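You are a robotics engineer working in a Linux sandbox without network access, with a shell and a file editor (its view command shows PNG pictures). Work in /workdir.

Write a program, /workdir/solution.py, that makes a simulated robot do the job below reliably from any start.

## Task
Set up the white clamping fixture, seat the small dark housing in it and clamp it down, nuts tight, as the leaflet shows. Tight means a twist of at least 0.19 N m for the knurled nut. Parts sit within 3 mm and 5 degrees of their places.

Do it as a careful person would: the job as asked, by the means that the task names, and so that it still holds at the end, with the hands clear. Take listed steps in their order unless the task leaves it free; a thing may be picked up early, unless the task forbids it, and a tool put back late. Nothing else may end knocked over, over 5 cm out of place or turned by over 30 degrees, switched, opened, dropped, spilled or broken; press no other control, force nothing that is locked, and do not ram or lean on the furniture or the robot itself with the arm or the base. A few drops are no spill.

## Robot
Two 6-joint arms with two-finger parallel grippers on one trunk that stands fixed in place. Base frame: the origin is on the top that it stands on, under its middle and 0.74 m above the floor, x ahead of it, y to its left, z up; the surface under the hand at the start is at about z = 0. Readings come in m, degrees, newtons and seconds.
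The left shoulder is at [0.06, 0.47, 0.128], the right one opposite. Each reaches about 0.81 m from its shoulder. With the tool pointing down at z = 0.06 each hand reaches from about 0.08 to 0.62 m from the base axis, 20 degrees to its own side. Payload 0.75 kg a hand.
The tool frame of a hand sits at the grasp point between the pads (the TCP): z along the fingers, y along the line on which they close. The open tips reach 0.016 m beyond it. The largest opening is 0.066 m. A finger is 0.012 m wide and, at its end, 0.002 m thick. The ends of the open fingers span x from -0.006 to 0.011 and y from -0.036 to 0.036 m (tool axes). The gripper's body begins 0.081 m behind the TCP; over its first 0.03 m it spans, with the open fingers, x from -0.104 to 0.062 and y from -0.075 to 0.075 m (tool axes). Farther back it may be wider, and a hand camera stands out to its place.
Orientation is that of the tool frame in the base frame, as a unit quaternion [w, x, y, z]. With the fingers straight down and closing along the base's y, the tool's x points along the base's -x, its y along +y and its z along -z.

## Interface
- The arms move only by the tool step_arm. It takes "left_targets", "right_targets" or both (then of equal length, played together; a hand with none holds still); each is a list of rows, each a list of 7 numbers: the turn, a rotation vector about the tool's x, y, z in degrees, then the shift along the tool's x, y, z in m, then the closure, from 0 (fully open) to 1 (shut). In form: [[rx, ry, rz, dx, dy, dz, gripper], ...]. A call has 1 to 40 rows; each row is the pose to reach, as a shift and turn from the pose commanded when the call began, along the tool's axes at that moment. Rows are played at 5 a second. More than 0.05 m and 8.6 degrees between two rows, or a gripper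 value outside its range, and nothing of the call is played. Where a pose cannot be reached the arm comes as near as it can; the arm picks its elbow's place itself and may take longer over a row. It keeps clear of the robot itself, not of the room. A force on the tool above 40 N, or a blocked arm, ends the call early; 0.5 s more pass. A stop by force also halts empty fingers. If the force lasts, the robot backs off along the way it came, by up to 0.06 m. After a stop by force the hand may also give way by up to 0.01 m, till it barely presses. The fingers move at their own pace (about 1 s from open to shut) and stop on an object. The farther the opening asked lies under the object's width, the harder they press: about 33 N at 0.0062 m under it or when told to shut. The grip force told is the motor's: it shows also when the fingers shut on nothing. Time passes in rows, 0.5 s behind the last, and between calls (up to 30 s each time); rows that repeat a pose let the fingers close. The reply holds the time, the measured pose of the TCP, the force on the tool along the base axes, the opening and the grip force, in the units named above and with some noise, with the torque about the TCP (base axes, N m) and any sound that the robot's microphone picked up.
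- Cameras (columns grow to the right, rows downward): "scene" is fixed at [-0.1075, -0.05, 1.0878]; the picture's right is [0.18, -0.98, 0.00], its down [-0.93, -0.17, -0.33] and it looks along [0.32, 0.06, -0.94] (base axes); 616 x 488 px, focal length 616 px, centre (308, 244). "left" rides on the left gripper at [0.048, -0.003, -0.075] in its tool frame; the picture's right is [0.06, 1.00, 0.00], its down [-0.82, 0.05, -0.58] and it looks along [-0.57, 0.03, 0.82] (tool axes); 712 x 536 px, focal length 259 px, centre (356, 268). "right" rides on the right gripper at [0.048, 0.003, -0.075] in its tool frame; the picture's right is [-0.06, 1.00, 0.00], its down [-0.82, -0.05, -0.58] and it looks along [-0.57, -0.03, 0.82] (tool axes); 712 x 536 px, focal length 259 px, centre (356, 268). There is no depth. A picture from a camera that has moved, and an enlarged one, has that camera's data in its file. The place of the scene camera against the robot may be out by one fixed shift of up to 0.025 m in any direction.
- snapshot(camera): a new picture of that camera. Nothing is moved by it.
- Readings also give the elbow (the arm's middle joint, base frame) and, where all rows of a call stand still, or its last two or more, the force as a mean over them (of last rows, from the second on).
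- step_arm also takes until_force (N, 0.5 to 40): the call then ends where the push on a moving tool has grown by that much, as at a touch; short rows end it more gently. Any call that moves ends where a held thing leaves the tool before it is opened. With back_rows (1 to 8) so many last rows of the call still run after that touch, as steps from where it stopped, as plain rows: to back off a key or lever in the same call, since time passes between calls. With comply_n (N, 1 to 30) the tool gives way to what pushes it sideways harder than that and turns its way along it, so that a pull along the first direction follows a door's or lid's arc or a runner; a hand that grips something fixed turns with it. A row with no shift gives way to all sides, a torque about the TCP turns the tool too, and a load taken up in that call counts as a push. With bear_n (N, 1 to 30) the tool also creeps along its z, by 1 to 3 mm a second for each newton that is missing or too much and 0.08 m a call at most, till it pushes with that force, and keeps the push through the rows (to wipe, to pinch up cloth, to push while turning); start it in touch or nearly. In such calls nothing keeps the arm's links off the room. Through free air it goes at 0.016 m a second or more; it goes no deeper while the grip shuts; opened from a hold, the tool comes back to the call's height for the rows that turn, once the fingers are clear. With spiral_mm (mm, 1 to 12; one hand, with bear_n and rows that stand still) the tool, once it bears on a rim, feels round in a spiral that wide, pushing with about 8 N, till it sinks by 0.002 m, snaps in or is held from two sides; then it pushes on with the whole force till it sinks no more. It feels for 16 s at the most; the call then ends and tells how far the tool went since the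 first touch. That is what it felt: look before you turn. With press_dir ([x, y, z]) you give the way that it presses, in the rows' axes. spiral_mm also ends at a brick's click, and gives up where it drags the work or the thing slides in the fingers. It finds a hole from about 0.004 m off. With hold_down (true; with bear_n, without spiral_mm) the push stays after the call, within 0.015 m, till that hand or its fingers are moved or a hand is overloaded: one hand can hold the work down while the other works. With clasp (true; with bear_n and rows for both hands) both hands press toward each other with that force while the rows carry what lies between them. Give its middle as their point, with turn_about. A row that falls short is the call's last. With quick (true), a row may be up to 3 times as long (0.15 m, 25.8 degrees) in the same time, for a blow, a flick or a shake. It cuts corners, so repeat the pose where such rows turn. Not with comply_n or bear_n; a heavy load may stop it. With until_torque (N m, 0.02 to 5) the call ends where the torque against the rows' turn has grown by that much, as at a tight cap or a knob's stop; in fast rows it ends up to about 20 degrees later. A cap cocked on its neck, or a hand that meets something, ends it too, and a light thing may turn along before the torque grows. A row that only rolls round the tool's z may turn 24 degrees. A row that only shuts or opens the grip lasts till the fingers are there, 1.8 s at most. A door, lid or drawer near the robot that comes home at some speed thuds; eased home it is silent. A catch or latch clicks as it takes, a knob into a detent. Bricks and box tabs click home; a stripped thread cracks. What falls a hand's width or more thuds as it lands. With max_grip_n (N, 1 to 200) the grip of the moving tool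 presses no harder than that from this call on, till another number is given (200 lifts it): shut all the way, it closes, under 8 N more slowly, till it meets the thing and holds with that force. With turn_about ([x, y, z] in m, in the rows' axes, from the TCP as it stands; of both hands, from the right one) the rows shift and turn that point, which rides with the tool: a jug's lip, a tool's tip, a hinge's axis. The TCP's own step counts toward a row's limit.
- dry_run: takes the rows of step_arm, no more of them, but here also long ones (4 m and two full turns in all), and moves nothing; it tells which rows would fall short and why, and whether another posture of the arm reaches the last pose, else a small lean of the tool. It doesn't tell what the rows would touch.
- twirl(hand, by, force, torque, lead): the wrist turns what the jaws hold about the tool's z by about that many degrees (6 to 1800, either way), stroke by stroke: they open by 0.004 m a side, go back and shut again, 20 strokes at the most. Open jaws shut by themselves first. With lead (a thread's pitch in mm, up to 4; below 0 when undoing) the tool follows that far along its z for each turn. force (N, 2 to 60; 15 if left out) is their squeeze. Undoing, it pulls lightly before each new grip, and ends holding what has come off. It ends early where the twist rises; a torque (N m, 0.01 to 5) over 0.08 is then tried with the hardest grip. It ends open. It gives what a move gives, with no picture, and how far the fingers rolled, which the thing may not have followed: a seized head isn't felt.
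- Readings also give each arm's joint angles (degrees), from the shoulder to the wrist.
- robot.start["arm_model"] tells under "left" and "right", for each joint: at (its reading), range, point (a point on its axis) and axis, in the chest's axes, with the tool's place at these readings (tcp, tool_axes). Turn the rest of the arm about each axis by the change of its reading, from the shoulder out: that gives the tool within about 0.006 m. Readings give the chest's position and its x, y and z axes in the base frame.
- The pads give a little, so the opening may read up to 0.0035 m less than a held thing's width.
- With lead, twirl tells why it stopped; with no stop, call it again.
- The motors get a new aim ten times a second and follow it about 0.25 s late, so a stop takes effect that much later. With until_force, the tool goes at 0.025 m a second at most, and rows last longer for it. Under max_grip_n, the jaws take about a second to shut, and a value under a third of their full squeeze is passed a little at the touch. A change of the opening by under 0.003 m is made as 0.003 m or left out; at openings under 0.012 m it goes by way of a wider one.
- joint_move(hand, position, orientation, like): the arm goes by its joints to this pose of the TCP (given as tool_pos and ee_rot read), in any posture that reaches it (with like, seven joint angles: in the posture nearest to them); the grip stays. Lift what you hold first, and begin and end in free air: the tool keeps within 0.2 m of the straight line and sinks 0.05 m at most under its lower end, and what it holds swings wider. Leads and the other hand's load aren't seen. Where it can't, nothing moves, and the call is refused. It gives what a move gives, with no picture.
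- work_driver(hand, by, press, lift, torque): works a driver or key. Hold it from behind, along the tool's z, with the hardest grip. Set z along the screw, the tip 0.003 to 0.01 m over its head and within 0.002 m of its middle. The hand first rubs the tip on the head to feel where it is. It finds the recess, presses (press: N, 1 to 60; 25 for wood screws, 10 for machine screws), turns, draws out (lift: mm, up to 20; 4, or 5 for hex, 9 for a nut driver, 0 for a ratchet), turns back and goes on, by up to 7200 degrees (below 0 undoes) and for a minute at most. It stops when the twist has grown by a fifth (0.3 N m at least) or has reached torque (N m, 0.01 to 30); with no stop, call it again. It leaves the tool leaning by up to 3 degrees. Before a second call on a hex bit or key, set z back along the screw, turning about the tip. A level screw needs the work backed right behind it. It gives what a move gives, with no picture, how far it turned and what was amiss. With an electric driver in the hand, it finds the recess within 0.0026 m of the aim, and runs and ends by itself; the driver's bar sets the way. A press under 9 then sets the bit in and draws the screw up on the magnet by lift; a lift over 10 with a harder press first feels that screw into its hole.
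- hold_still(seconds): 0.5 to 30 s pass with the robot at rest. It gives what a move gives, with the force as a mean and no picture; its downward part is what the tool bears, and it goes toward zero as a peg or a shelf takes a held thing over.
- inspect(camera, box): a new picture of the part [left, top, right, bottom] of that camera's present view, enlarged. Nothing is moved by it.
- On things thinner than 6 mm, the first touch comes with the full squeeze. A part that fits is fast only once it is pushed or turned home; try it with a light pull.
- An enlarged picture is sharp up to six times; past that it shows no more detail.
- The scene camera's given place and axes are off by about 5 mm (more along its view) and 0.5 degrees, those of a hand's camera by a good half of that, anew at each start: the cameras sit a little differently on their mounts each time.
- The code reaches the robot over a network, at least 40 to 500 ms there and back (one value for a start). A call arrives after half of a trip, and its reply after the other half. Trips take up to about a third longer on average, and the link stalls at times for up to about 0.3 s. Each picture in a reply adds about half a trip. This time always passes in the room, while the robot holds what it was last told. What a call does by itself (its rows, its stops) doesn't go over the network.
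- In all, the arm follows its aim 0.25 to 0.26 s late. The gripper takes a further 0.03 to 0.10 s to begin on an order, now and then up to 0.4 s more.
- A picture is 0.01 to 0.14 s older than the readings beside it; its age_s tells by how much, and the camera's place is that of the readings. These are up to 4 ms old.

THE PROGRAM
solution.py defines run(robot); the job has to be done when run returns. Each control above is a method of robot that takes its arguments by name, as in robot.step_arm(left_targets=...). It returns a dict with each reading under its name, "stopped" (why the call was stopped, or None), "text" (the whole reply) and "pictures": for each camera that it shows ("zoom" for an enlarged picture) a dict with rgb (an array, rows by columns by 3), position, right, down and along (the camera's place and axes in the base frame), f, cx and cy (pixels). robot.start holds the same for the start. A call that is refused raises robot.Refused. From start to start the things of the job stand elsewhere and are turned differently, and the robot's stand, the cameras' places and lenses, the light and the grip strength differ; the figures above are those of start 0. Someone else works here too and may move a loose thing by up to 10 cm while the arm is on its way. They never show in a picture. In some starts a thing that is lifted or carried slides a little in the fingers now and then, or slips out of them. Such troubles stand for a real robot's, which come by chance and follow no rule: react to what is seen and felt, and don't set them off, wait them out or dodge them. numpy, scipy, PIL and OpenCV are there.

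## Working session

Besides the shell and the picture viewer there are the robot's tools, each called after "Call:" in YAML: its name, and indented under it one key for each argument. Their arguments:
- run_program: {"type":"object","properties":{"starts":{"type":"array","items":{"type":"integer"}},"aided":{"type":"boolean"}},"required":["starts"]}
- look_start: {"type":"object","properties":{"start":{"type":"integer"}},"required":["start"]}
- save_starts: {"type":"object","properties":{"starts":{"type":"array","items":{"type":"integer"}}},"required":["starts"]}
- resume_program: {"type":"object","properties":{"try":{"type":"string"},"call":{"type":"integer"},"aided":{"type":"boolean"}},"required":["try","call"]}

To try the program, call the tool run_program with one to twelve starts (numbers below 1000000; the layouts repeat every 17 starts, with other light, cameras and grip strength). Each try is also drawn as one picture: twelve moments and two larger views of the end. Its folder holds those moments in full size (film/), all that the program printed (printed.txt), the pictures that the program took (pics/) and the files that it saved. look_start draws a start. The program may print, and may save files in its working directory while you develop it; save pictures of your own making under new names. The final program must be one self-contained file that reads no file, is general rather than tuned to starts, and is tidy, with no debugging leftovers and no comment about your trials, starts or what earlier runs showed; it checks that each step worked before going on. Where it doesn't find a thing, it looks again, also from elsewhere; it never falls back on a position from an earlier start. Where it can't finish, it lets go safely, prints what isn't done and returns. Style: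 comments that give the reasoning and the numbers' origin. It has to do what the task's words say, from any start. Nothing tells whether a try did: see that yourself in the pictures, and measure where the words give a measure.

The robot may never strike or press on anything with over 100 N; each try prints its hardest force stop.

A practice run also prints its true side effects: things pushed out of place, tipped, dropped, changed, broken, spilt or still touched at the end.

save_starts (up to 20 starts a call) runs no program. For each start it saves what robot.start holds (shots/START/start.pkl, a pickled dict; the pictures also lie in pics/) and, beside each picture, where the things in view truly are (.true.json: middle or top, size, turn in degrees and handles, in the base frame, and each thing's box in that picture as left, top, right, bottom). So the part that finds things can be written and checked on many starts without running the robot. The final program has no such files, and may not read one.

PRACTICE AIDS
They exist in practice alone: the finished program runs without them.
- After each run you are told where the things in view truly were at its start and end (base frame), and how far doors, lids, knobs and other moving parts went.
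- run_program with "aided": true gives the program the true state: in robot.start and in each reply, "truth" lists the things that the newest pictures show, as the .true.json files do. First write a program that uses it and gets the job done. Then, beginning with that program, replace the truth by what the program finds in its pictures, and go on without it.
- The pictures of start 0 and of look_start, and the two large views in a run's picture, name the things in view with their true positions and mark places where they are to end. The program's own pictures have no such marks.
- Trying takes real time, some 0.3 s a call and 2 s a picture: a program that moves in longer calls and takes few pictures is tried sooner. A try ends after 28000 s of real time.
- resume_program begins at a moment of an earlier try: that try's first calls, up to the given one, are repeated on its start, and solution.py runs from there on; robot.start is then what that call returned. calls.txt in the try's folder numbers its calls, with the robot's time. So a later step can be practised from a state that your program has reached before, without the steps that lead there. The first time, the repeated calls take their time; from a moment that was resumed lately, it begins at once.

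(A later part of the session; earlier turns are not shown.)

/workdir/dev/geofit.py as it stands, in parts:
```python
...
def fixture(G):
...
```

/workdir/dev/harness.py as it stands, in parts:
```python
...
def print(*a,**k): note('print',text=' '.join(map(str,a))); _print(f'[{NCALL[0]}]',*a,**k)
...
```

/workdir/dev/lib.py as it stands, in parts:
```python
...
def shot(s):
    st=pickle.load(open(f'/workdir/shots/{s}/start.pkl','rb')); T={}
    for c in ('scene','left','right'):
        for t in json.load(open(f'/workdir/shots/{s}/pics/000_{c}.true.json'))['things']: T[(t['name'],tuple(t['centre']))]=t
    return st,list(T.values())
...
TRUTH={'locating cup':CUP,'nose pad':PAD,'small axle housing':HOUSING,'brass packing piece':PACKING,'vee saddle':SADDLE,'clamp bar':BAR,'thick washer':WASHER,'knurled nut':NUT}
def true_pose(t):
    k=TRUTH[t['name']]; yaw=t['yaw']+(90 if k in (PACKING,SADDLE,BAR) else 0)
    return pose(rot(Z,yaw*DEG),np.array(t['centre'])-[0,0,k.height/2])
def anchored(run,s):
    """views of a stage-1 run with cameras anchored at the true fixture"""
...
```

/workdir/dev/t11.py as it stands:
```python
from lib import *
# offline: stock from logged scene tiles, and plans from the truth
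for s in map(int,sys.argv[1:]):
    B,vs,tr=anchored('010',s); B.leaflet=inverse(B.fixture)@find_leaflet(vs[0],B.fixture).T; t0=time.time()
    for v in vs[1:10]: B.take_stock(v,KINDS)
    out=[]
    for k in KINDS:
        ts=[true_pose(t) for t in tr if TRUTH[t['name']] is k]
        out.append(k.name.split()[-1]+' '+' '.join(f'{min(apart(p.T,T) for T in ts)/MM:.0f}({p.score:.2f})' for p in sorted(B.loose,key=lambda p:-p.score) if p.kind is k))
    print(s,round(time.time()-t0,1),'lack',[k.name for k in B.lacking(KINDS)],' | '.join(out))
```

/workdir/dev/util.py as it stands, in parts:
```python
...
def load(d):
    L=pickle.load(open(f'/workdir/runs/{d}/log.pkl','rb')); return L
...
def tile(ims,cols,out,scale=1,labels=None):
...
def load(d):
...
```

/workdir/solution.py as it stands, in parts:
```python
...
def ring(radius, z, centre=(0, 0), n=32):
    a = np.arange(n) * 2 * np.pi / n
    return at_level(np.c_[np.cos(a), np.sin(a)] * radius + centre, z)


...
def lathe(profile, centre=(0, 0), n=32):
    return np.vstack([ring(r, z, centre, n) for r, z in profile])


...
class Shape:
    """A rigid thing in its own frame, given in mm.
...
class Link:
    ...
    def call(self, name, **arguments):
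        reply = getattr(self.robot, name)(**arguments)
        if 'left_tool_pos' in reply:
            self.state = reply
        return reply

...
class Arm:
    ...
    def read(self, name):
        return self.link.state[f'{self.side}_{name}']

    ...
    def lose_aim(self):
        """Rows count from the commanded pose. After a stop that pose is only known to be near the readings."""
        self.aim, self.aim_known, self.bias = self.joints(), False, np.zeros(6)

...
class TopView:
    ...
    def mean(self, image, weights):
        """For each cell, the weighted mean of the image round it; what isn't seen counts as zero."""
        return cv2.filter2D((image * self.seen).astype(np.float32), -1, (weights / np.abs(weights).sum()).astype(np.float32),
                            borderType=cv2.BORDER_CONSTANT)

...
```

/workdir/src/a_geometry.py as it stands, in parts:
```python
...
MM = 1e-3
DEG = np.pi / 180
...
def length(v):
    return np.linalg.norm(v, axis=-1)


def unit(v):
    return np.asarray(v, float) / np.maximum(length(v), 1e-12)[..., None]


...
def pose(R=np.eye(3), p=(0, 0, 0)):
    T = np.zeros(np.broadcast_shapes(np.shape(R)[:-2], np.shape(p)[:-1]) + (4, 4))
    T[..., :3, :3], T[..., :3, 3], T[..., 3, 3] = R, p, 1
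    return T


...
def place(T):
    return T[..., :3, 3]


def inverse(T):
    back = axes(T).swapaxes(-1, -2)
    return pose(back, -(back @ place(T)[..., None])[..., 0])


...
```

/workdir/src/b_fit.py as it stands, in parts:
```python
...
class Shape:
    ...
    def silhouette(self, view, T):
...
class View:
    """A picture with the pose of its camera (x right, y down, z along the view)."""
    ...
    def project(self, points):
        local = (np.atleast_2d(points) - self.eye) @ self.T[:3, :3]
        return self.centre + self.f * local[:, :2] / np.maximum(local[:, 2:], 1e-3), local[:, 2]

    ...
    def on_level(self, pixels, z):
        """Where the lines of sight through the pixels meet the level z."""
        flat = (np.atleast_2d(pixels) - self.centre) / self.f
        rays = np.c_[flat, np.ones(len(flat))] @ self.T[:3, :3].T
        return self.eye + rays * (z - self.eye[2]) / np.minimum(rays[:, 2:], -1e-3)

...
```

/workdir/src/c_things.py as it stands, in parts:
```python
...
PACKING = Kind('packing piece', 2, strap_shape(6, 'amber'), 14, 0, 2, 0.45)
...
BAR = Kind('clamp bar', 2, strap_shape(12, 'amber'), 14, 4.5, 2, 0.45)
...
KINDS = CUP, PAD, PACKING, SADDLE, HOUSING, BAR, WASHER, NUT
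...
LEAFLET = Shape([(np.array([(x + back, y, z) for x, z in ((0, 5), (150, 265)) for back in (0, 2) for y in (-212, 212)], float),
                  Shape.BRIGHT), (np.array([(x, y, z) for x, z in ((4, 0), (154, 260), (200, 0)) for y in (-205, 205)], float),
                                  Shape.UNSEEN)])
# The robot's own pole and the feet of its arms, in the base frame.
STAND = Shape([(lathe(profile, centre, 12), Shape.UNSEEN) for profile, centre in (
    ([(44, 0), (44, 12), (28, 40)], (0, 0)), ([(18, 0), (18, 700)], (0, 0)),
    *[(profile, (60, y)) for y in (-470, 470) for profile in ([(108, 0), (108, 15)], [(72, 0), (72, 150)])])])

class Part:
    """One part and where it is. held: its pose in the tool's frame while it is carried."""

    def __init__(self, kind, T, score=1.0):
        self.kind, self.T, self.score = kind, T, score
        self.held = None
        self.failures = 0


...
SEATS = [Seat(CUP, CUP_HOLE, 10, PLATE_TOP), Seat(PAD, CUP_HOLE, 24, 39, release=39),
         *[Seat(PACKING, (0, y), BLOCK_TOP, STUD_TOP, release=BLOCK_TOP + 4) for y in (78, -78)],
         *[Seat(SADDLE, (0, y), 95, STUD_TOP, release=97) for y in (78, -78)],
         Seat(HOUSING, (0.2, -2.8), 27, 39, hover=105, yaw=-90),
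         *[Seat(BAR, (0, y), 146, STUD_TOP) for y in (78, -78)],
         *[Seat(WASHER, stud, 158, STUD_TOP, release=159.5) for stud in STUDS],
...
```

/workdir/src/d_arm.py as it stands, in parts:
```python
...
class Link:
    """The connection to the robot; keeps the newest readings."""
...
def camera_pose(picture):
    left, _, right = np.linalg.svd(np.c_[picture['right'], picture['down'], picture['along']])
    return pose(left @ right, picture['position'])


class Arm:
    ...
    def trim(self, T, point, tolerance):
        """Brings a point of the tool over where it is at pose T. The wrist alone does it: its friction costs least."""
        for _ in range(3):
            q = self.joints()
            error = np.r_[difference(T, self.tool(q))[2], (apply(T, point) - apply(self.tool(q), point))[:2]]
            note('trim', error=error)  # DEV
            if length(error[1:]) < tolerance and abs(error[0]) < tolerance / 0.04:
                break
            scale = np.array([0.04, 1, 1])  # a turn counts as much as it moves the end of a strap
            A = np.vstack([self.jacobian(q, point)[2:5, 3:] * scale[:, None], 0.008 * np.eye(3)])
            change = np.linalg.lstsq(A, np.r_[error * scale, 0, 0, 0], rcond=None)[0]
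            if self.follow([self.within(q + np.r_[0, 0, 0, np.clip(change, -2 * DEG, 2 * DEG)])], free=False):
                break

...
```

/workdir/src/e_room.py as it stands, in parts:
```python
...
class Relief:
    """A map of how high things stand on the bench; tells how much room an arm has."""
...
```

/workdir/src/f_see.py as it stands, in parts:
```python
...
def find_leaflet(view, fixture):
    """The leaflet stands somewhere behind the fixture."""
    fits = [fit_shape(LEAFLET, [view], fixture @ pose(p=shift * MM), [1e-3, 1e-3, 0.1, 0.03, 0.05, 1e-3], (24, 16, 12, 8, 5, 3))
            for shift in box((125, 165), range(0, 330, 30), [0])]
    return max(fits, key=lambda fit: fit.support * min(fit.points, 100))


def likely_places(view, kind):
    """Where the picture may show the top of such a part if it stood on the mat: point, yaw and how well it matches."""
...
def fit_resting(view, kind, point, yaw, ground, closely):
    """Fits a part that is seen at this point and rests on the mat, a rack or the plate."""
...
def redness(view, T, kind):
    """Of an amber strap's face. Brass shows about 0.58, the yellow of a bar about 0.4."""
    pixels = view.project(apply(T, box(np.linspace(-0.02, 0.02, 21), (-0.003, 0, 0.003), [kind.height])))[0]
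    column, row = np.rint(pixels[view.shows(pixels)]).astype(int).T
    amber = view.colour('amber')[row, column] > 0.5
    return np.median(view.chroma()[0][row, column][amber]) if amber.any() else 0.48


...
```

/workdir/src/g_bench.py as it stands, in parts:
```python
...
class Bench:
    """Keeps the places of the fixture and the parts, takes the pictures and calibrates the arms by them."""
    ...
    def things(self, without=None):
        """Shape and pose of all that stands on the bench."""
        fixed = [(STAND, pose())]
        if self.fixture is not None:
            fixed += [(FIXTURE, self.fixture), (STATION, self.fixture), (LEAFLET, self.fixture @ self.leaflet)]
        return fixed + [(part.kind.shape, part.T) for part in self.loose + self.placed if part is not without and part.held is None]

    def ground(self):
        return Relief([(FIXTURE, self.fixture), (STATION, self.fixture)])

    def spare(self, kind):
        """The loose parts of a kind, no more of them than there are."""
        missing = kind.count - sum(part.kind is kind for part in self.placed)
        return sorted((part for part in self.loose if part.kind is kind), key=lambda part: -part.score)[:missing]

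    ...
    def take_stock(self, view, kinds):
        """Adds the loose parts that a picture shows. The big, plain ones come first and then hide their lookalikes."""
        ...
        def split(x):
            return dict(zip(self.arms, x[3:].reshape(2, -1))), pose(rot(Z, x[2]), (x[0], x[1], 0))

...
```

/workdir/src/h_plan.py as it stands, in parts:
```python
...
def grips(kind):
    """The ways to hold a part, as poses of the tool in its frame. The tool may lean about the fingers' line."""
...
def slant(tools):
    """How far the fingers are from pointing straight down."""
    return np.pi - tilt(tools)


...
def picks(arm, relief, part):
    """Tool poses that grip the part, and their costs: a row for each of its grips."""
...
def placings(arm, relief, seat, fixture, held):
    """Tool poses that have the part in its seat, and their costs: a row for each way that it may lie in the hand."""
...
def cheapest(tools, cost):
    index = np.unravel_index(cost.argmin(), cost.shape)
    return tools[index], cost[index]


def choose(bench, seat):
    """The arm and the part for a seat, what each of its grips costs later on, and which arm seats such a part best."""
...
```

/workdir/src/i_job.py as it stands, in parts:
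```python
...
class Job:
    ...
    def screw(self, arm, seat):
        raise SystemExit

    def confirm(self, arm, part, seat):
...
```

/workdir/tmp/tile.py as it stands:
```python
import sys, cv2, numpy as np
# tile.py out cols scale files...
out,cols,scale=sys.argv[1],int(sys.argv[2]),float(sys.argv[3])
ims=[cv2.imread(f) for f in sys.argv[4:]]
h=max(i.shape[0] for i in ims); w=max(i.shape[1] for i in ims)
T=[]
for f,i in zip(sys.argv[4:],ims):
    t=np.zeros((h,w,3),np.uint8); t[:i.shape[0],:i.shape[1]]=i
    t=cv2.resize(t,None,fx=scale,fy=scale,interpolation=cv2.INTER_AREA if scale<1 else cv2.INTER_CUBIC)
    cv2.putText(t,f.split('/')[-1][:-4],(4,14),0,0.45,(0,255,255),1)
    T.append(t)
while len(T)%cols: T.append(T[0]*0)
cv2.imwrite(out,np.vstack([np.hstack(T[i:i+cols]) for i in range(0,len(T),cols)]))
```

```bash
cd /workdir; cat > dev/p1.py <<'E'
from lib import *
# offline planner test on the truth
def bench_of(s):
    st,tr=shot(s); B=Bench(Link(types.SimpleNamespace(start=st)))
    B.fixture=pose(p=np.array([t for t in tr if t['name']=='nose pad'][0]['centre'])*[1,1,0]+[-.08,-.257,0])
    B.loose=[Part(TRUTH[t['name']],true_pose(t)) for t in tr if t['name'] in TRUTH]
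    v=View(st['pictures']['scene'],B.scene_pose,B.mats['scene']); f=find_leaflet(v,B.fixture)
    if f.support>.5: B.leaflet=inverse(B.fixture)@f.T
    return B
if __name__=='__main__':
  for s in map(int,sys.argv[1:]):
    B=bench_of(s); out=[]; t0=time.time()
    for seat in SEATS:
        k=seat.kind
        if not B.spare(k):
            held=inverse(grips(k)); r=Relief(B.things())
            out.append(f'{k.name.split()[-1]}:none({min(placings(a,r,seat,B.fixture,held)[1].min() for a in B.arms):.1f})'); B.placed.append(Part(k,B.fixture@seat.T)); continue
        try:
            arm,part,onward,seater,relay=choose(B,seat)
            tools,cost=picks(arm,Relief(B.things(without=part)),part); T,c=cheapest(tools,cost+onward[:,None])
            held=inverse(T)@part.T
            P,c2=cheapest(*placings(arm,Relief(B.things(without=part)),seat,B.fixture,held[None]))
            tag='' if c2<=relay+.5 else 'RELAY'
            out.append(f'{k.name.split()[-1]}:{arm.side[0]}{c:.1f}/{c2:.1f} s{slant(T)/DEG:.0f}/{slant(P)/DEG:.0f}{tag}')
        except Trouble as e:
            out.append(f'{k.name}:FAIL'); part=B.spare(k)[0]
        B.loose.remove(part); part.T=B.fixture@seat.T; B.placed.append(part)
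    print(s,B.fixture[:2,3],round(time.time()-t0),' '.join(out),flush=True)
E
cd dev; (python p1.py 0 1 2 3 4 5 6 7 8 > ../tmp/o1 2>&1 & python p1.py 9 10 11 12 13 14 15 16 > ../tmp/o2 2>&1; wait); cat ../tmp/o1 ../tmp/o2
```

```text
0 [ 0.32  -0.162] 5 cup:l3.3/inf s0/0RELAY pad:l3.1/inf s0/0RELAY piece:r0.6/0.3 s3/3 piece:r3.0/4.0 s8/8RELAY saddle:l2.9/inf s0/0RELAY saddle:l4.6/inf s17/17RELAY housing:r0.2/0.1 s0/0 bar:r0.1/0.1 s0/0 bar:r1.0/1.3 s11/11 washer:r0.2/0.1 s0/0 washer:r2.3/1.1 s18/18 washer:r2.6/1.1 s18/18 washer:r4.4/4.3 s37/37RELAY nut:r0.2/0.0 s0/0 nut:r0.6/0.3 s3/3 nut:l4.0/inf s37/37RELAY nut:none(0.0)
1 [ 0.27  -0.162] 5 cup:l3.6/inf s13/13RELAY pad:r1.8/1.4 s18/18 piece:r0.5/0.3 s0/0 piece:r0.7/2.4 s7/7 saddle:l2.8/inf s0/0RELAY saddle:l8.0/inf s46/46RELAY housing:r0.2/0.1 s0/0 bar:r6.2/inf s39/39RELAY clamp bar:FAIL washer:r0.4/0.2 s6/6 washer:r1.2/0.4 s9/9 washer:r1.7/1.1 s18/18 washer:l3.5/inf s24/24RELAY nut:r0.9/0.3 s3/3 nut:l2.5/inf s0/0RELAY nut:r6.1/53.8 s44/44RELAY nut:none(0.0)
2 [ 0.37  -0.162] 6 cup:r0.9/0.8 s9/9 pad:l3.2/inf s3/3RELAY piece:r2.5/0.3 s3/3 piece:l2.8/inf s0/0RELAY saddle:l2.9/inf s0/0RELAY saddle:l4.4/inf s31/31RELAY housing:r0.2/0.1 s0/0 bar:r0.2/0.1 s0/0 bar:r0.3/0.1 s0/0 washer:r0.1/0.1 s0/0 washer:l2.7/inf s6/6RELAY washer:l2.8/inf s3/3RELAY washer:r4.2/4.3 s37/37RELAY nut:r0.4/0.0 s0/0 nut:l2.5/inf s0/0RELAY nut:l2.5/inf s0/0RELAY nut:none(0.0)
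3 [ 0.37  -0.062] 6 cup:l1.9/1.6 s13/13 pad:l1.5/1.3 s13/13 piece:l1.6/1.4 s13/13 piece:l3.2/inf s0/0RELAY saddle:l1.5/1.3 s9/9 saddle:l3.3/inf s7/7RELAY housing:r0.2/0.1 s0/0 bar:l1.3/0.9 s13/13 bar:r0.4/0.1 s0/0 washer:l0.9/0.7 s13/13 washer:l0.3/0.3 s6/6 washer:l2.6/inf s0/0RELAY washer:l3.7/inf s13/13RELAY nut:r6.3/inf s0/0RELAY nut:r3.0/2.9 s9/9 nut:r0.0/0.0 s0/0 nut:none(0.0)
4 [ 0.37  -0.112] 5 cup:r1.3/1.1 s13/13 pad:l3.2/inf s0/0RELAY piece:r2.3/inf s15/15RELAY piece:l2.8/inf s0/0RELAY saddle:r1.4/3.1 s9/9 saddle:l3.0/inf s0/0RELAY housing:r0.2/0.1 s0/0 bar:r0.6/0.4 s9/9 bar:r1.0/1.1 s8/8 washer:r0.6/0.5 s9/9 washer:r1.0/0.7 s13/13 washer:l2.7/inf s0/0RELAY washer:l3.0/inf s6/6RELAY nut:r4.4/2.4 s9/9 nut:l2.6/inf s0/0RELAY nut:l3.5/inf s30/30RELAY nut:none(0.0)
5 [ 0.37  -0.112] 5 cup:l3.5/inf s0/0RELAY pad:l3.1/inf s0/0RELAY piece:r1.9/4.2 s9/9RELAY piece:l3.3/inf s7/7RELAY saddle:l3.1/inf s0/0RELAY saddle:l3.2/inf s13/13RELAY housing:r0.2/0.2 s0/0 bar:r0.7/0.5 s6/6 bar:r1.3/1.1 s7/7 washer:r0.5/0.4 s9/9 washer:r0.2/0.1 s3/3 washer:l2.6/inf s0/0RELAY washer:l2.6/inf s0/0RELAY nut:r2.6/2.4 s6/6 nut:r1.7/1.0 s6/6 nut:r2.6/1.0 s6/6 nut:none(0.0)
6 [ 0.32  -0.112] 5 cup:l2.6/2.2 s18/18 pad:l2.3/1.9 s18/18 piece:r1.7/4.2 s9/9RELAY piece:r8.4/inf s28/28RELAY saddle:l2.9/inf s0/0RELAY saddle:r3.4/inf s17/17RELAY housing:r0.2/0.2 s0/0 bar:r0.8/0.6 s9/9 bar:r1.3/1.3 s11/11 washer:r0.6/0.3 s0/0 washer:r0.6/0.2 s6/6 washer:l2.9/inf s13/13RELAY washer:l4.9/inf s37/37RELAY nut:r0.3/0.3 s3/3 nut:l2.4/2.3 s6/6 nut:r3.0/9.0 s18/18RELAY nut:none(0.0)
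7 [ 0.37  -0.062] 5 cup:l2.5/1.6 s18/18 pad:l1.5/1.3 s13/13 piece:l1.6/1.4 s13/13 piece:l2.9/inf s0/0RELAY saddle:l1.4/1.3 s9/9 saddle:l3.0/inf s0/0RELAY housing:r0.2/0.2 s0/0 bar:r3.3/2.6 s24/24 bar:r0.3/0.2 s0/0 washer:l0.9/0.7 s13/13 washer:l0.4/0.4 s6/6 washer:r0.2/0.1 s0/0 washer:r0.7/0.4 s9/9 nut:r6.3/inf s0/0RELAY nut:r2.9/2.8 s9/9 nut:r1.5/0.3 s3/3 nut:none(0.0)
8 [ 0.37  -0.162] 5 cup:r1.4/0.8 s9/9 pad:l3.1/inf s0/0RELAY piece:r0.3/0.3 s0/0 piece:r4.6/6.7 s31/31RELAY saddle:l2.8/inf s0/0RELAY saddle:l2.9/inf s0/0RELAY housing:r0.2/0.1 s0/0 bar:r0.2/0.1 s0/0 bar:r0.6/1.1 s7/7 washer:r0.3/0.2 s6/6 washer:r0.3/0.1 s0/0 washer:r0.5/0.2 s3/3 washer:l2.7/inf s0/0RELAY nut:r0.0/0.0 s0/0 nut:r0.1/0.0 s0/0 nut:l2.5/inf s0/0RELAY nut:none(0.0)
9 [ 0.37  -0.162] 5 cup:r2.5/1.5 s18/18 pad:l3.1/inf s0/0RELAY piece:r0.4/0.3 s0/0 piece:r0.8/4.0 s8/8RELAY saddle:r3.4/inf s14/14RELAY vee saddle:FAIL housing:r0.2/0.1 s0/0 bar:r0.2/0.1 s0/0 bar:r0.2/0.1 s0/0 washer:r0.4/0.1 s0/0 washer:r2.2/1.2 s18/18 washer:l2.6/inf s0/0RELAY washer:l3.7/inf s30/30RELAY nut:r0.1/0.0 s0/0 nut:r1.3/0.3 s3/3 nut:r2.9/9.0 s18/18RELAY nut:none(0.0)
10 [ 0.37  -0.262] 5 cup:r3.6/2.5 s24/24 pad:r1.1/0.7 s9/9 piece:r0.4/0.3 s0/0 piece:r0.4/0.3 s0/0 saddle:r0.4/0.3 s0/0 saddle:r2.1/inf s14/14RELAY housing:r0.2/0.1 s0/0 bar:r0.1/0.1 s0/0 bar:r0.8/0.4 s9/9 washer:r0.1/0.1 s0/0 washer:r0.4/0.2 s6/6 washer:r0.8/0.7 s13/13 washer:r1.0/0.7 s13/13 nut:r0.2/0.0 s0/0 nut:r0.7/0.3 s3/3 nut:l3.0/inf s18/18RELAY nut:none(0.0)
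11 [ 0.37  -0.062] 5 cup:l1.8/1.6 s13/13 pad:l1.5/1.3 s13/13 piece:l1.6/1.4 s13/13 piece:l3.3/inf s7/7RELAY saddle:l2.3/1.6 s18/18 saddle:l5.3/inf s44/44RELAY housing:r0.2/0.2 s0/0 bar:r3.3/2.6 s24/24 bar:r0.3/0.2 s0/0 washer:l1.1/0.7 s13/13 washer:r0.8/0.7 s13/13 washer:l3.0/inf s18/18RELAY washer:l4.2/5.3 s37/37RELAY nut:l3.9/3.7 s9/9 nut:r2.9/2.8 s9/9 nut:r0.0/0.0 s0/0 nut:none(0.0)
12 [ 0.37  -0.062] 5 cup:l1.8/1.6 s13/13 pad:l1.5/1.3 s13/13 piece:l1.7/1.4 s13/13 piece:l3.0/inf s0/0RELAY saddle:l1.4/1.2 s9/9 saddle:r1.7/4.3 s11/11RELAY housing:r0.2/0.2 s0/0 bar:r3.3/2.6 s24/24 bar:r0.4/0.2 s3/3 washer:l0.9/0.7 s13/13 washer:l0.3/0.2 s6/6 washer:l2.6/inf s0/0RELAY washer:r3.3/2.0 s24/24 nut:l4.9/4.4 s9/9 nut:r2.9/2.8 s9/9 nut:l3.6/inf s30/30RELAY nut:none(0.0)
13 [0.37  0.038] 7 cup:l1.5/1.2 s13/13 pad:l1.0/0.8 s13/13 piece:l0.4/0.3 s0/0 piece:l3.1/inf s6/6RELAY saddle:l0.4/0.4 s3/3 saddle:l3.1/inf s0/0RELAY housing:r2.7/inf s0/0RELAY bar:l0.2/0.1 s0/0 bar:r0.5/0.4 s6/6 washer:l0.2/0.2 s3/3 washer:l0.2/0.1 s0/0 washer:l2.9/2.0 s24/24 washer:l1.8/1.1 s18/18 nut:l0.0/0.0 s0/0 nut:l0.3/0.0 s0/0 nut:l4.2/inf s13/13RELAY nut:none(0.0)
14 [ 0.37  -0.062] 6 cup:l1.8/1.6 s13/13 pad:l1.5/1.3 s13/13 piece:l1.6/1.4 s13/13 piece:l2.9/inf s0/0RELAY saddle:l1.5/1.2 s9/9 saddle:l3.3/inf s9/9RELAY housing:r0.2/0.1 s0/0 bar:r3.5/inf s3/3RELAY bar:r0.2/0.1 s0/0 washer:l0.9/0.7 s13/13 washer:l0.9/0.5 s9/9 washer:r0.2/0.1 s0/0 washer:l4.3/5.3 s37/37RELAY nut:l4.0/3.7 s9/9 nut:r3.2/inf s0/0RELAY nut:r1.2/0.3 s3/3 nut:none(0.0)
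15 [ 0.37  -0.062] 5 cup:r0.9/0.8 s9/9 pad:l1.5/1.3 s13/13 piece:l1.6/1.4 s13/13 piece:l2.9/inf s0/0RELAY saddle:l1.4/1.3 s9/9 saddle:r0.9/2.5 s8/8 housing:r0.2/0.1 s0/0 bar:r3.4/2.7 s24/24 bar:r0.2/0.2 s3/3 washer:l0.9/0.7 s13/13 washer:l0.3/0.3 s6/6 washer:r0.6/0.4 s9/9 washer:l3.3/inf s24/24RELAY nut:l3.9/3.8 s9/9 nut:l2.1/1.0 s6/6 nut:r0.0/0.0 s0/0 nut:none(0.0)
16 [ 0.37  -0.062] 5 cup:l1.8/1.6 s13/13 pad:l1.5/1.3 s13/13 piece:l1.9/1.4 s13/13 piece:l4.5/inf s9/9RELAY saddle:l1.4/1.3 s9/9 saddle:l4.4/inf s31/31RELAY housing:r0.1/0.1 s0/0 bar:l2.8/inf s15/15RELAY bar:r0.2/0.2 s0/0 washer:l0.9/0.7 s13/13 washer:l0.3/0.3 s6/6 washer:l2.6/inf s0/0RELAY washer:l2.6/inf s0/0RELAY nut:l4.1/3.7 s9/9 nut:l2.5/1.2 s6/6 nut:r0.0/0.0 s0/0 nut:none(0.0)
```

```bash
cd /workdir/dev; cat > p2.py <<'E'
from p1 import *
st,tr=shot(1)
print(st['arm_model']['right']['range'], st['arm_model']['left']['range'], st['arm_model']['right']['at'])
for s in (1,9):
    st,tr=shot(s)
    print(s,[(t['name'].split()[-1],t['centre'][:2],t['yaw']) for t in tr])
E
python p2.py; cat dry1.py exp2.py; cat ../runs/007_start13/printed.txt | head -40;  cat ../runs/008_start13/printed.txt | head -40
```

```text
[[-175.0, 175.0], [-104.0, 70.0], [0.0, 0.0], [2.0, 178.0], [-175.0, 175.0], [-105.0, 126.0], [-175.0, 175.0]] [[-175.0, 175.0], [-104.0, 70.0], [0.0, 0.0], [2.0, 178.0], [-175.0, 175.0], [-105.0, 126.0], [-175.0, 175.0]] [49.51, 2.06, 0.0, 75.58, 0.05, 103.38, 49.14]
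1 [('cup', [0.113, 0.151], 89.0), ('pad', [0.35, 0.095], -90.0), ('housing', [0.259, -0.322], 0.0), ('piece', [0.25, 0.019], -105.0), ('saddle', [0.236, 0.236], 103.0), ('bar', [0.373, -0.186], 1.0), ('piece', [0.243, 0.085], -87.0), ('saddle', [0.025, 0.12], 154.0), ('bar', [-0.002, -0.338], -83.0), ('washer', [0.101, 0.058], 10.0), ('washer', [0.248, 0.144], 126.0), ('washer', [0.121, -0.219], -73.0), ('washer', [0.151, -0.091], -44.0), ('nut', [0.005, -0.129], 161.0), ('nut', [0.359, 0.197], -126.0), ('nut', [0.152, -0.159], 44.0)]
9 [('cup', [0.17, 0.121], -166.0), ('pad', [0.45, 0.095], -90.0), ('housing', [0.359, -0.322], 0.0), ('piece', [0.316, 0.035], -84.0), ('saddle', [0.458, -0.2], -12.0), ('bar', [0.233, -0.218], -22.0), ('piece', [0.296, 0.082], -88.0), ('saddle', [0.304, -0.017], -71.0), ('bar', [0.194, -0.113], -103.0), ('washer', [0.265, -0.083], 110.0), ('washer', [0.054, 0.168], 121.0), ('washer', [0.252, 0.174], -110.0), ('washer', [0.314, 0.134], 58.0), ('nut', [0.116, -0.103], -35.0), ('nut', [0.099, -0.344], 139.0), ('nut', [0.283, -0.411], -121.0)]
from lib import *
import re
L=load('007_start13'); D=[k for n,k,r in L if n=='note:dry']
tab={}
for k in D:
    m=re.search(r'short: row ([\d, ]+) \((.*?);',k['text'])
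    if not m: s='free'
    else:
        rows=[int(x) for x in m.group(1).split(',')]; first=32
        while first-1 in rows: first-=1
        s=f"{280-8*(first-1)}"+('' if 'body' in m.group(2) else '*') if 32 in rows else 'free*'
    tab.setdefault((k['z'],k['yaw'],k['lean']),{})[k['ang']]=s
for k,v in tab.items(): print(k,v)
def run(robot):
    link=Link(robot); A={s:Arm(link,s) for s in ('left','right')}
    def jm(a,T):
        link.call('joint_move',hand=a.side,position=[float(v) for v in T[:3,3]],orientation=to_quaternion(T[:3,:3])); a.aim=a.solve(T,False)
    for a in A.values(): jm(a,pose(pointing_down(a.outward*60*DEG),[0.19,0.68*a.outward,0.28]))
    link.picture('scene')
    a=A['left']; jm(a,pose(pointing_down(-60*DEG),[0.25,0.2,0.2]))
    n=0
    # the hand seen by the scene camera and the other hand
    b=A['right']
    for yaw in (-90,0,90,-180):
        jm(a,pose(pointing_down(yaw*DEG),[0.22,0.2,0.12]))
        jm(b,pose(pointing_down(80*DEG,80*DEG),[0.22,-0.02,0.27]))
        note('hand',T=a.tool(),cam=b.tool()@b.camera_on_tool()); link.picture('right')
    jm(b,pose(pointing_down(-60*DEG),[0.19,-0.68,0.28]))
    e=np.array(robot.start['pictures']['scene']['position']); c=np.array([0.22,0.05,0.3]); u=unit(e-c); zz=unit(np.cross(X,u)); zz*=-np.sign(zz[1])
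    for x in (-u,np.cross(u,zz),-np.cross(u,zz)):
        T=pose(np.c_[x,np.cross(zz,x),zz],c+zz*0.1)
        try: jm(a,T)
        except robot.Refused as er: print(er); continue
        v=View(robot.start['pictures']['scene'],camera_pose(robot.start['pictures']['scene'])); (p,),_=v.project(c)
        note('hand',T=a.tool(),cam=v.T); link.picture('scene',[p[0]-130,p[1]-103,p[0]+130,p[1]+103])
    _dump()
left hand would fall short: row 16, 17, 18, 19, 20, 21, 22, 23, 24, 25, 26, 27, 28, 29, 30, 31, 32 (row 16: the arm would meet the robot's body; short by 0.01 m and 0.0 degrees; no clear posture reaches the last pose from here)
left hand would fall short: row 1, 2, 3, 4, 5, 6, 8, 9, 10, 11, 12, 13, 14, 15, 16, 17, 18, 19, 20, 21, 22, 23, 24, 25, 26, 27, 28, 29, 30, 31, 32 (row 1: joint 2 at its end (1 is at the shoulder); short by 0.048 m and 4.0 degrees; no clear posture reaches the last pose from here)
Traceback (most recent call last):
  File "solution.py", line 531, in run
    jm(b,pose(pointing_down(90*DEG,115*DEG),[0.22,-0.12,0.3]))
    ~~^^^^^^^^^^^^^^^^^^^^^^^^^^^^^^^^^^^^^^^^^^^^^^^^^^^^^^^^
  File "solution.py", line 511, in jm
    link.call('joint_move',hand=a.side,position=[float(v) for v in T[:3,3]],orientation=to_quaternion(T[:3,:3])); a.aim=a.solve(T,False)
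    ~~~~~~~~~^^^^^^^^^^^^^^^^^^^^^^^^^^^^^^^^^^^^^^^^^^^^^^^^^^^^^^^^^^^^^^^^^^^^^^^^^^^^^^^^^^^^^^^^^^^^^^^^^^^
  File "solution.py", line 506, in _logged
    r=_call(self,name,**a); NCALL[0]+=1; s=_strip(r); s['n']=NCALL[0]; LOG.append((name,a,s)); _dump(); return r
  File "solution.py", line 478, in call
    reply = getattr(self.robot, name)(**arguments)
Refused: it found no way there; nothing moved
```

```bash
cd /workdir; python tmp/tile.py tmp/a.png 2 1.3 shots/1/pics/000_scene.png shots/9/pics/000_scene.png
```

```text
(no output)
```

View /workdir/tmp/a.png

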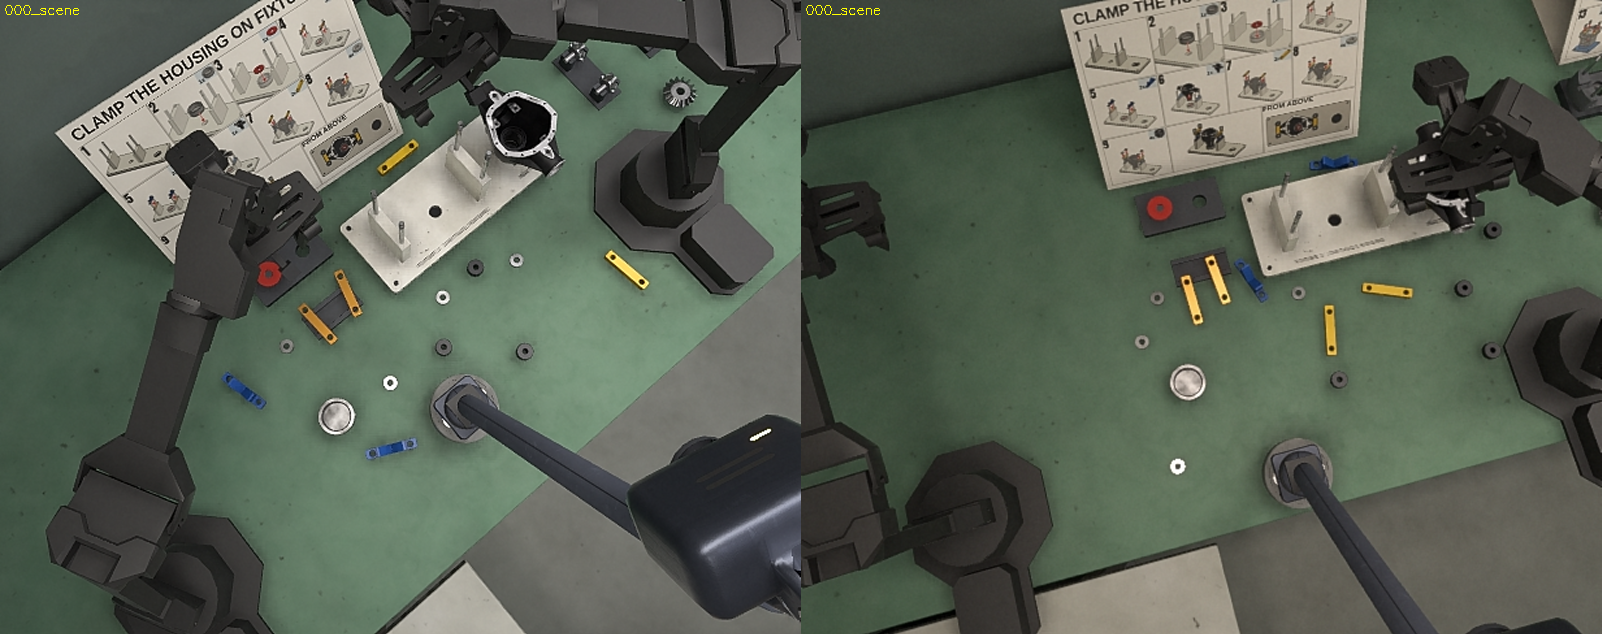

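```bash
cd /workdir/dev; python dry1.py; python - <<'E'
from lib import *
L=load('007_start13'); D=[k for n,k,r in L if n=='note:dry']
print(len(D), D[0].keys())
import collections,re
print(collections.Counter(re.sub(r'[\d.]+','N',re.sub(r'row [\d, ]+','row',k['text']))[:200] for k in D).most_common(12))
E
ls ../old; grep -n "dry" ../old/* | head
```

```text
(0.02, 0, 0) {-30: '224*', 0: '160', 45: '192', 90: '280'}
(0.02, -45, 0) {-30: '224*', 0: '160', 45: '192', 90: '280'}
(0.02, -90, 0) {-30: '224*', 0: '160', 45: '192', 90: '280'}
(0.02, -135, 0) {-30: '280*', 0: '168', 45: '184', 90: '280'}
(0.02, 180, 0) {-30: '216*', 0: '160', 45: '192', 90: '280'}
(0.02, 90, 0) {-30: '216*', 0: '160', 45: '184', 90: '280'}
(0.02, 45, 0) {-30: '216*', 0: '160', 45: '184', 90: '280'}
(0.02, 180, 25) {-30: '104*', 0: '80', 45: '88', 90: '280'}
(0.02, -90, 25) {-30: '192', 0: '144', 45: '168', 90: '280'}
(0.02, -135, 25) {-30: '120', 0: '88', 45: '104', 90: '280'}
(0.02, 0, -25) {-30: '104*', 0: '80', 45: '88', 90: '280'}
(0.02, 0, 25) {-30: '280', 0: '248', 45: '280', 90: '280'}
(0.02, 180, 45) {-30: '56*', 0: '40', 45: '72', 90: '112'}
(0.02, -90, 45) {-30: '176', 0: '128', 45: '152', 90: '280'}
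(0.02, -135, 45) {-30: '96', 0: '72', 45: '48', 90: '192'}
(0.1, 0, 0) {0: '160', 45: '192', 90: '280'}
(0.1, -45, 0) {0: '160', 45: '192', 90: '280'}
(0.1, -90, 0) {0: '160', 45: '192', 90: '280'}
(0.1, -135, 0) {0: '168', 45: '184', 90: '280'}
(0.1, 180, 0) {0: '160', 45: '192', 90: '280'}
(0.1, 90, 0) {0: '160', 45: '184', 90: '280'}
(0.1, 45, 0) {0: '160', 45: '184', 90: '280'}
(0.1, 180, 25) {0: '80', 45: '88', 90: '280'}
(0.1, -90, 25) {0: '144', 45: '168', 90: '280'}
(0.1, -135, 25) {0: '88', 45: '104', 90: '280'}
(0.1, 0, -25) {0: '80', 45: '88', 90: '280'}
(0.1, 0, 25) {0: '248', 45: '280', 90: '280'}
(0.2, 0, 0) {0: '160', 45: '192', 90: '280'}
(0.2, -45, 0) {0: '160', 45: '184', 90: '280'}
(0.2, -90, 0) {0: '160', 45: '192', 90: '280'}
(0.2, -135, 0) {0: '168', 45: '184', 90: '280'}
(0.2, 180, 0) {0: '160', 45: '192', 90: '280'}
(0.2, 90, 0) {0: '160', 45: '184', 90: '280'}
(0.2, 45, 0) {0: '160', 45: '184', 90: '280'}
(0.2, 180, 25) {0: '80*', 45: '88', 90: '280'}
(0.2, -90, 25) {0: '144', 45: '168', 90: '280'}
(0.2, -135, 25) {0: '88', 45: '104', 90: '280'}
(0.2, 0, -25) {0: '80*', 45: '88', 90: '280'}
(0.2, 0, 25) {0: '248', 45: '280', 90: '280'}
132 dict_keys(['z', 'yaw', 'lean', 'ang', 'Ts', 'text'])
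[("left hand would fall short: row(row: the arm would meet the robot's body; short by N m and N degrees; no clear posture reaches the last pose from here)", 113), ('left hand would fall short: row(row: joint N at its end (N is at the shoulder); short by N m and N degrees; no clear posture reaches the last pose from here)', 7), ("left hand would fall short: row(row: the arm would meet the robot's body; short by N m and N degrees; no clear posture reaches the last pose from here; it does with the tool turned by [-N, N, N] degre", 5), ('left hand would fall short: row(row: the arm is stretched; short by N m and N degrees; no clear posture reaches the last pose from here)', 3), ("left hand would fall short: row(row: the arm would meet the robot's body; short by N m and N degrees; no clear posture reaches the last pose from here; it does with the tool turned by [N, N, N] degree", 2), ('left hand would fall short: row(row: joint N at its end (N is at the shoulder); short by N m and N degrees; no clear posture reaches the last pose from here; it does with the tool turned by [-N, N, N]', 2)]
a_geometry.py
b_fit.py
d_arm.py
```

```bash
cd /workdir/dev; cat > t12.py <<'E'
from lib import *
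for s in map(int,sys.argv[1:]):
    B,vs,tr=anchored('010',s); g=B.ground()
    for j,v in enumerate(vs[1:10]):
        for point,yaw,match in likely_places(v,BAR):
            t=min([t for t in tr if TRUTH[t['name']] in (BAR,PACKING)],key=lambda t:length(np.array(t['centre'][:2])-point[:2]))
            fb=fit_resting(v,BAR,point,yaw,g,False); fp=fit_resting(v,PACKING,point,yaw,g,False)
            print(s,j,t['name'][:5],t['centre'],t['tilt'],f'd{length(np.array(t["centre"][:2])-point[:2])/MM:.0f} m{match:.2f} bar{fb.support:.2f} pk{fp.support:.2f} red {redness(v,fb.T,BAR):.2f} {redness(v,fp.T,PACKING):.2f}')
E
python t12.py 12 13 0 5
```

```text
12 4 brass [0.297, 0.111, 0.003] 0 d1 m0.81 bar0.68 pk0.90 red 0.57 0.57
12 4 brass [0.277, 0.18, 0.003] 0 d0 m0.79 bar0.48 pk0.73 red 0.57 0.57
12 7 clamp [0.157, -0.161, 0.006] 0 d2 m0.85 bar1.00 pk0.92 red 0.31 0.31
12 7 clamp [0.116, -0.258, 0.006] 0 d1 m0.74 bar0.97 pk0.52 red 0.35 0.35
13 1 brass [0.294, 0.32, 0.003] 0 d2 m0.83 bar0.47 pk0.98 red 0.60 0.60
13 1 brass [0.353, 0.22, 0.011] 0 d2 m0.80 bar0.92 pk0.94 red 0.59 0.60
13 4 clamp [0.221, 0.027, 0.006] 0 d2 m0.80 bar0.69 pk0.73 red 0.40 0.40
13 4 brass [0.353, 0.22, 0.011] 0 d1 m0.80 bar0.85 pk0.95 red 0.60 0.60
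13 7 clamp [0.193, -0.164, 0.006] 0 d2 m0.77 bar0.94 pk0.55 red 0.39 0.39
0 4 brass [0.273, 0.108, 0.008] 19 d1 m0.84 bar0.49 pk0.87 red 0.58 0.59
0 4 brass [0.189, -0.07, 0.003] 0 d2 m0.82 bar0.74 pk1.00 red 0.57 0.57
0 4 clamp [0.122, -0.142, 0.006] 0 d4 m0.77 bar0.46 pk0.61 red 0.39 0.39
0 5 clamp [0.122, -0.142, 0.006] 0 d5 m0.76 bar0.44 pk0.52 red 0.39 0.39
0 6 clamp [0.449, -0.327, 0.006] 0 d3 m0.81 bar0.81 pk0.60 red 0.43 0.43
0 7 clamp [0.449, -0.327, 0.006] 0 d1 m0.80 bar0.80 pk0.58 red 0.43 0.43
0 7 clamp [0.122, -0.142, 0.006] 0 d14 m0.49 bar0.85 pk0.83 red 0.39 0.39
0 8 clamp [0.122, -0.142, 0.006] 0 d14 m0.55 bar0.49 pk0.54 red 0.39 0.39
5 1 brass [0.345, 0.159, 0.007] 90 d1 m0.53 bar0.15 pk0.15 red 0.56 0.55
5 4 brass [0.352, 0.077, 0.011] 0 d3 m0.81 bar0.51 pk0.79 red 0.60 0.60
5 4 clamp [0.248, -0.107, 0.006] 0 d1 m0.79 bar0.95 pk0.60 red 0.41 0.41
5 4 brass [0.345, 0.159, 0.007] 90 d1 m0.53 bar0.17 pk0.17 red 0.55 0.55
5 7 clamp [0.121, -0.285, 0.006] 0 d1 m0.81 bar0.78 pk0.77 red 0.41 0.41
```

```bash
cd /workdir/dev; python t11.py 12 13 0 10; cat > t13.py <<'E'
from lib import *
import lib
s=int(sys.argv[1])
B,vs,tr=anchored('010',s); B.leaflet=inverse(B.fixture)@find_leaflet(vs[0],B.fixture).T
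old=Bench.add
def add(self,p):
    b=list(self.loose); old(self,p); gone=[q for q in b if q not in self.loose]
    if p.kind is BAR or any(q.kind is BAR for q in gone): print(p.kind.name,place(p.T),round(p.score,2),p in self.loose,[(q.kind.name,place(q.T),round(q.score,2)) for q in gone])
Bench.add=add
for v in vs[1:10]: B.take_stock(v,KINDS)
print([(p.kind.name[:5],place(p.T)[:2].round(3).tolist()) for p in B.loose])
tile([vs[7].rgb,vs[7].blind*255],2,'/workdir/tmp/a.png')
E
python t13.py 12
```

```text
12 8.9 lack ['clamp bar'] cup 1(0.65) | pad 1(0.79) | piece 1(0.69) 1(0.60) | saddle 1(0.63) 1(0.59) | housing 1(1.00) | bar 1(0.79) | washer 0(0.98) 1(0.98) 1(0.92) 1(0.62) | nut 1(0.71) 110(0.68) 2(0.68) 2(0.66)
13 6.4 lack ['clamp bar'] cup 1(0.93) | pad 1(0.77) | piece 1(0.75) 1(0.70) | saddle 1(0.59) 1(0.54) | housing 1(1.00) | bar 1(0.60) | washer 1(0.99) 1(0.98) 1(0.90) 1(0.88) | nut 1(0.67) 104(0.65) 1(0.59) 2(0.56)
0 6.7 lack ['packing piece', 'knurled nut'] cup 1(0.60) | pad 1(0.81) | piece 1(0.75) | saddle 1(0.60) 1(0.54) | housing 1(1.00) | bar 1(0.66) 4(0.48) | washer 1(0.99) 1(0.89) 1(0.89) 1(0.77) | nut 1(0.67) 82(0.63) 1(0.62)
10 6.7 lack ['knurled nut'] cup 1(0.96) | pad 1(0.76) | piece 1(0.72) 1(0.64) | saddle 1(0.53) 1(0.52) | housing 1(1.00) | bar 1(0.75) 1(0.58) | washer 1(0.98) 0(0.94) 0(0.80) 1(0.78) | nut 106(0.78) 1(0.74) 1(0.71)
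clamp bar [ 0.157 -0.162 -0.   ] 0.79 True []
[('vee s', [0.292, 0.291]), ('locat', [0.455, 0.3]), ('thick', [0.413, 0.369]), ('thick', [0.15, 0.31]), ('nose ', [0.451, 0.194]), ('vee s', [0.171, 0.032]), ('packi', [0.297, 0.11]), ('packi', [0.278, 0.179]), ('knurl', [0.268, -0.034]), ('thick', [0.212, 0.205]), ('knurl', [0.04, 0.202]), ('thick', [0.113, 0.008]), ('housi', [0.358, -0.222]), ('clamp', [0.157, -0.162]), ('knurl', [0.16, -0.06]), ('knurl', [0.238, -0.155])]
```

View /workdir/tmp/a.png

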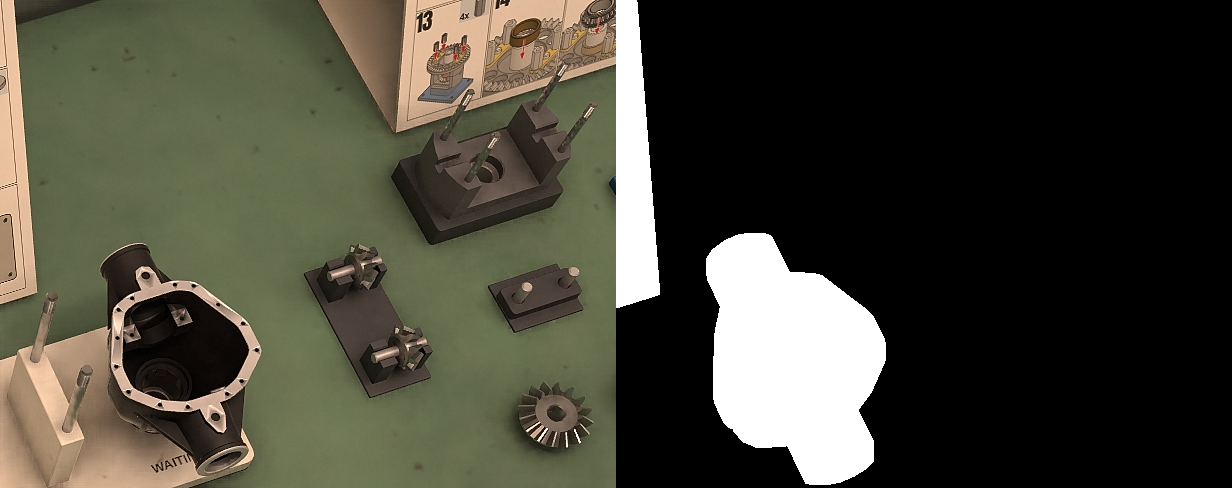

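```bash
cd /workdir/dev; sed -i 's/vs\[7\]/vs[8]/g' t13.py; python t13.py 12 >/dev/null
```

```text
(no output)
```

View /workdir/tmp/a.png

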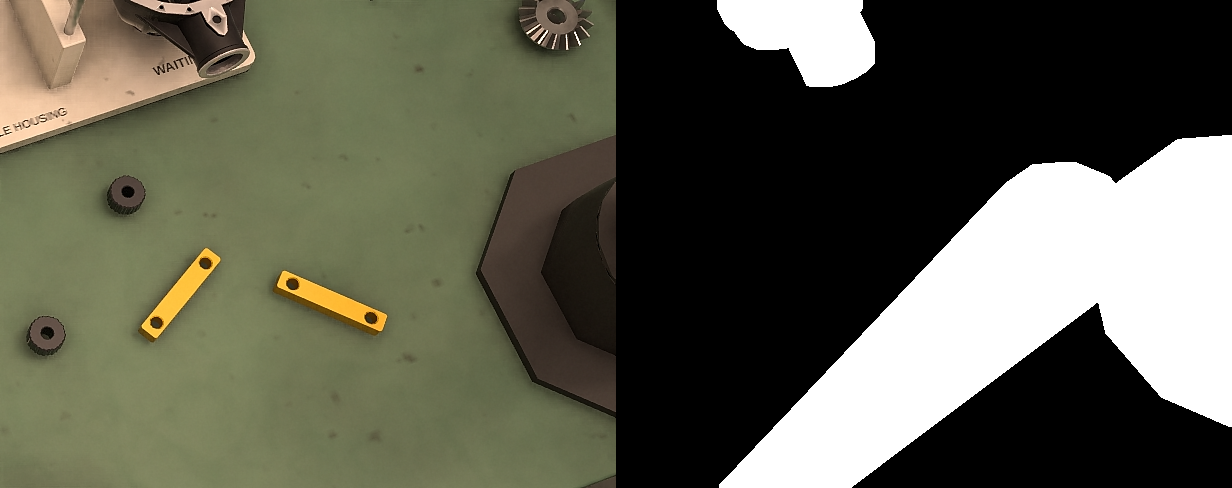

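```bash
cd /workdir/dev; python - <<'E'
from lib import *
B,vs,tr=anchored('010',12); v=vs[8]
print(v.eye, v.f, v.centre)
for c,_ in STAND.solids:
    px,d=v.project(c); print(c.min(0),c.max(0),px.min(0),px.max(0),d.min())
B.leaflet=inverse(B.fixture)@find_leaflet(vs[0],B.fixture).T
print(LEAFLET.silhouette(v,B.fixture@B.leaflet).mean(),STAND.silhouette(v,pose()).mean())
E
```

```text
[-0.074  0.199  1.076] 1582.0 [-192.6  243.5]
[-0.044 -0.044  0.   ] [0.044 0.044 0.04 ] [-13.357 517.778] [120.348 651.861] 1.0134577214560048
[-0.018 -0.018  0.   ] [0.018 0.018 0.7  ] [ 25.026 164.523] [523.319 612.383] 0.3942768563885051
[-0.048 -0.578  0.   ] [ 0.168 -0.362  0.015] [475.058 136.181] [794.181 427.146] 1.0816279174536831
[-0.012 -0.542  0.   ] [ 0.132 -0.398  0.15 ] [525.685 103.507] [862.384 377.492] 0.96607457724815
[-0.048  0.362  0.   ] [0.168 0.578 0.015] [-826.154  574.811] [-491.68   922.933] 0.9777830938485903
[-0.012  0.398  0.   ] [0.132 0.542 0.15 ] [-854.344  605.497] [-545.802  870.357] 0.8622297536430572
0.0 0.25822998722588886
```

```bash
cd /workdir/dev; python - <<'E'
from lib import *
ns=[]
for s,a,b in ((1,(465,408),(640,506)),(9,(1297-801,472),(1402-801,630))):
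    st,_=shot(s); p=st['pictures']['scene']; v=View(p,camera_pose(p))
    A=v.on_level(np.array([a,b])/1.3,0); n=unit(np.cross(A[0]-v.eye,A[1]-v.eye)); ns.append(n); print(v.eye,A,n)
print(unit(np.cross(*ns)))
E
```

```text
[0.012 0.121 1.032] [[-0.008  0.007  0.   ]
 [-0.284 -0.095  0.   ]] [-0.346  0.933 -0.096]
[0.046 0.152 1.111] [[-0.001  0.014  0.   ]
 [-0.254 -0.07   0.   ]] [-0.313  0.944 -0.104]
[-0.183 -0.167 -0.969]
```

```bash
cd /workdir; python - <<'E'
import re
p='src/c_things.py'; s=open(p).read()
old=s[s.index("# The robot's own pole"):s.index("class Part:")]
new='''# The robot's own pole, which leans back, and the feet of its arms, in the base frame.
STAND = Shape([(solid, Shape.UNSEEN) for solid in (
    lathe([(44, 0), (44, 12), (28, 40)], n=12), np.vstack([ring(20, 0, n=12), ring(20, 600, (-180, 0), 12)]),
    *[lathe(profile, (60, y), 12) for y in (-470, 470) for profile in ([(108, 0), (108, 15)], [(72, 0), (72, 150)])])])


'''
s=s.replace(old,new); open(p,'w').write(s)
p='src/i_job.py'; s=open(p).read()
s=s.replace('''        raise SystemExit
''','''        for _ in range(3):
            reply = self.link.call('twirl', hand=arm.side, by=1800, force=20, torque=0.3, lead=1.25)
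            print(reply['stopped'], {k: v for k, v in reply.items() if not k.startswith(('left_', 'right_', 'chest', 'text', 'pictures', 'truth'))})  # DEV
            arm.lose_aim()
            arm.closure = 1 - arm.gap / arm.OPENING
            if reply['stopped']:
                break
''')
open(p,'w').write(s)
E
cat > build.sh <<'E'
#!/bin/bash
cd /workdir; cat src/*.py dev/harness.py "$@" > solution.py; python -c "import ast;ast.parse(open('solution.py').read())"
E
chmod +x build.sh; mv build.sh dev/; dev/build.sh; cd dev; python t11.py 12 13 0
```

```text
12 8.5 lack [] cup 1(0.65) | pad 1(0.79) | piece 1(0.69) 1(0.60) | saddle 1(0.63) 1(0.59) | housing 1(1.00) | bar 1(0.79) 1(0.64) | washer 0(0.98) 1(0.98) 1(0.92) 1(0.62) | nut 1(0.71) 110(0.68) 2(0.68) 2(0.66)
13 5.3 lack [] cup 1(0.93) | pad 1(0.77) | piece 1(0.75) 1(0.70) | saddle 1(0.59) 1(0.54) | housing 1(1.00) | bar 0(0.66) 1(0.60) | washer 1(0.99) 1(0.98) 1(0.90) 1(0.88) | nut 1(0.67) 104(0.65) 1(0.59) 2(0.56)
0 5.7 lack [] cup 1(0.60) | pad 1(0.81) | piece 1(0.75) 1(0.72) | saddle 1(0.60) 1(0.54) | housing 1(1.00) | bar 1(0.66) 4(0.48) | washer 1(0.99) 1(0.97) 1(0.89) 1(0.89) | nut 1(0.75) 1(0.67) 82(0.63) 1(0.62)
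```

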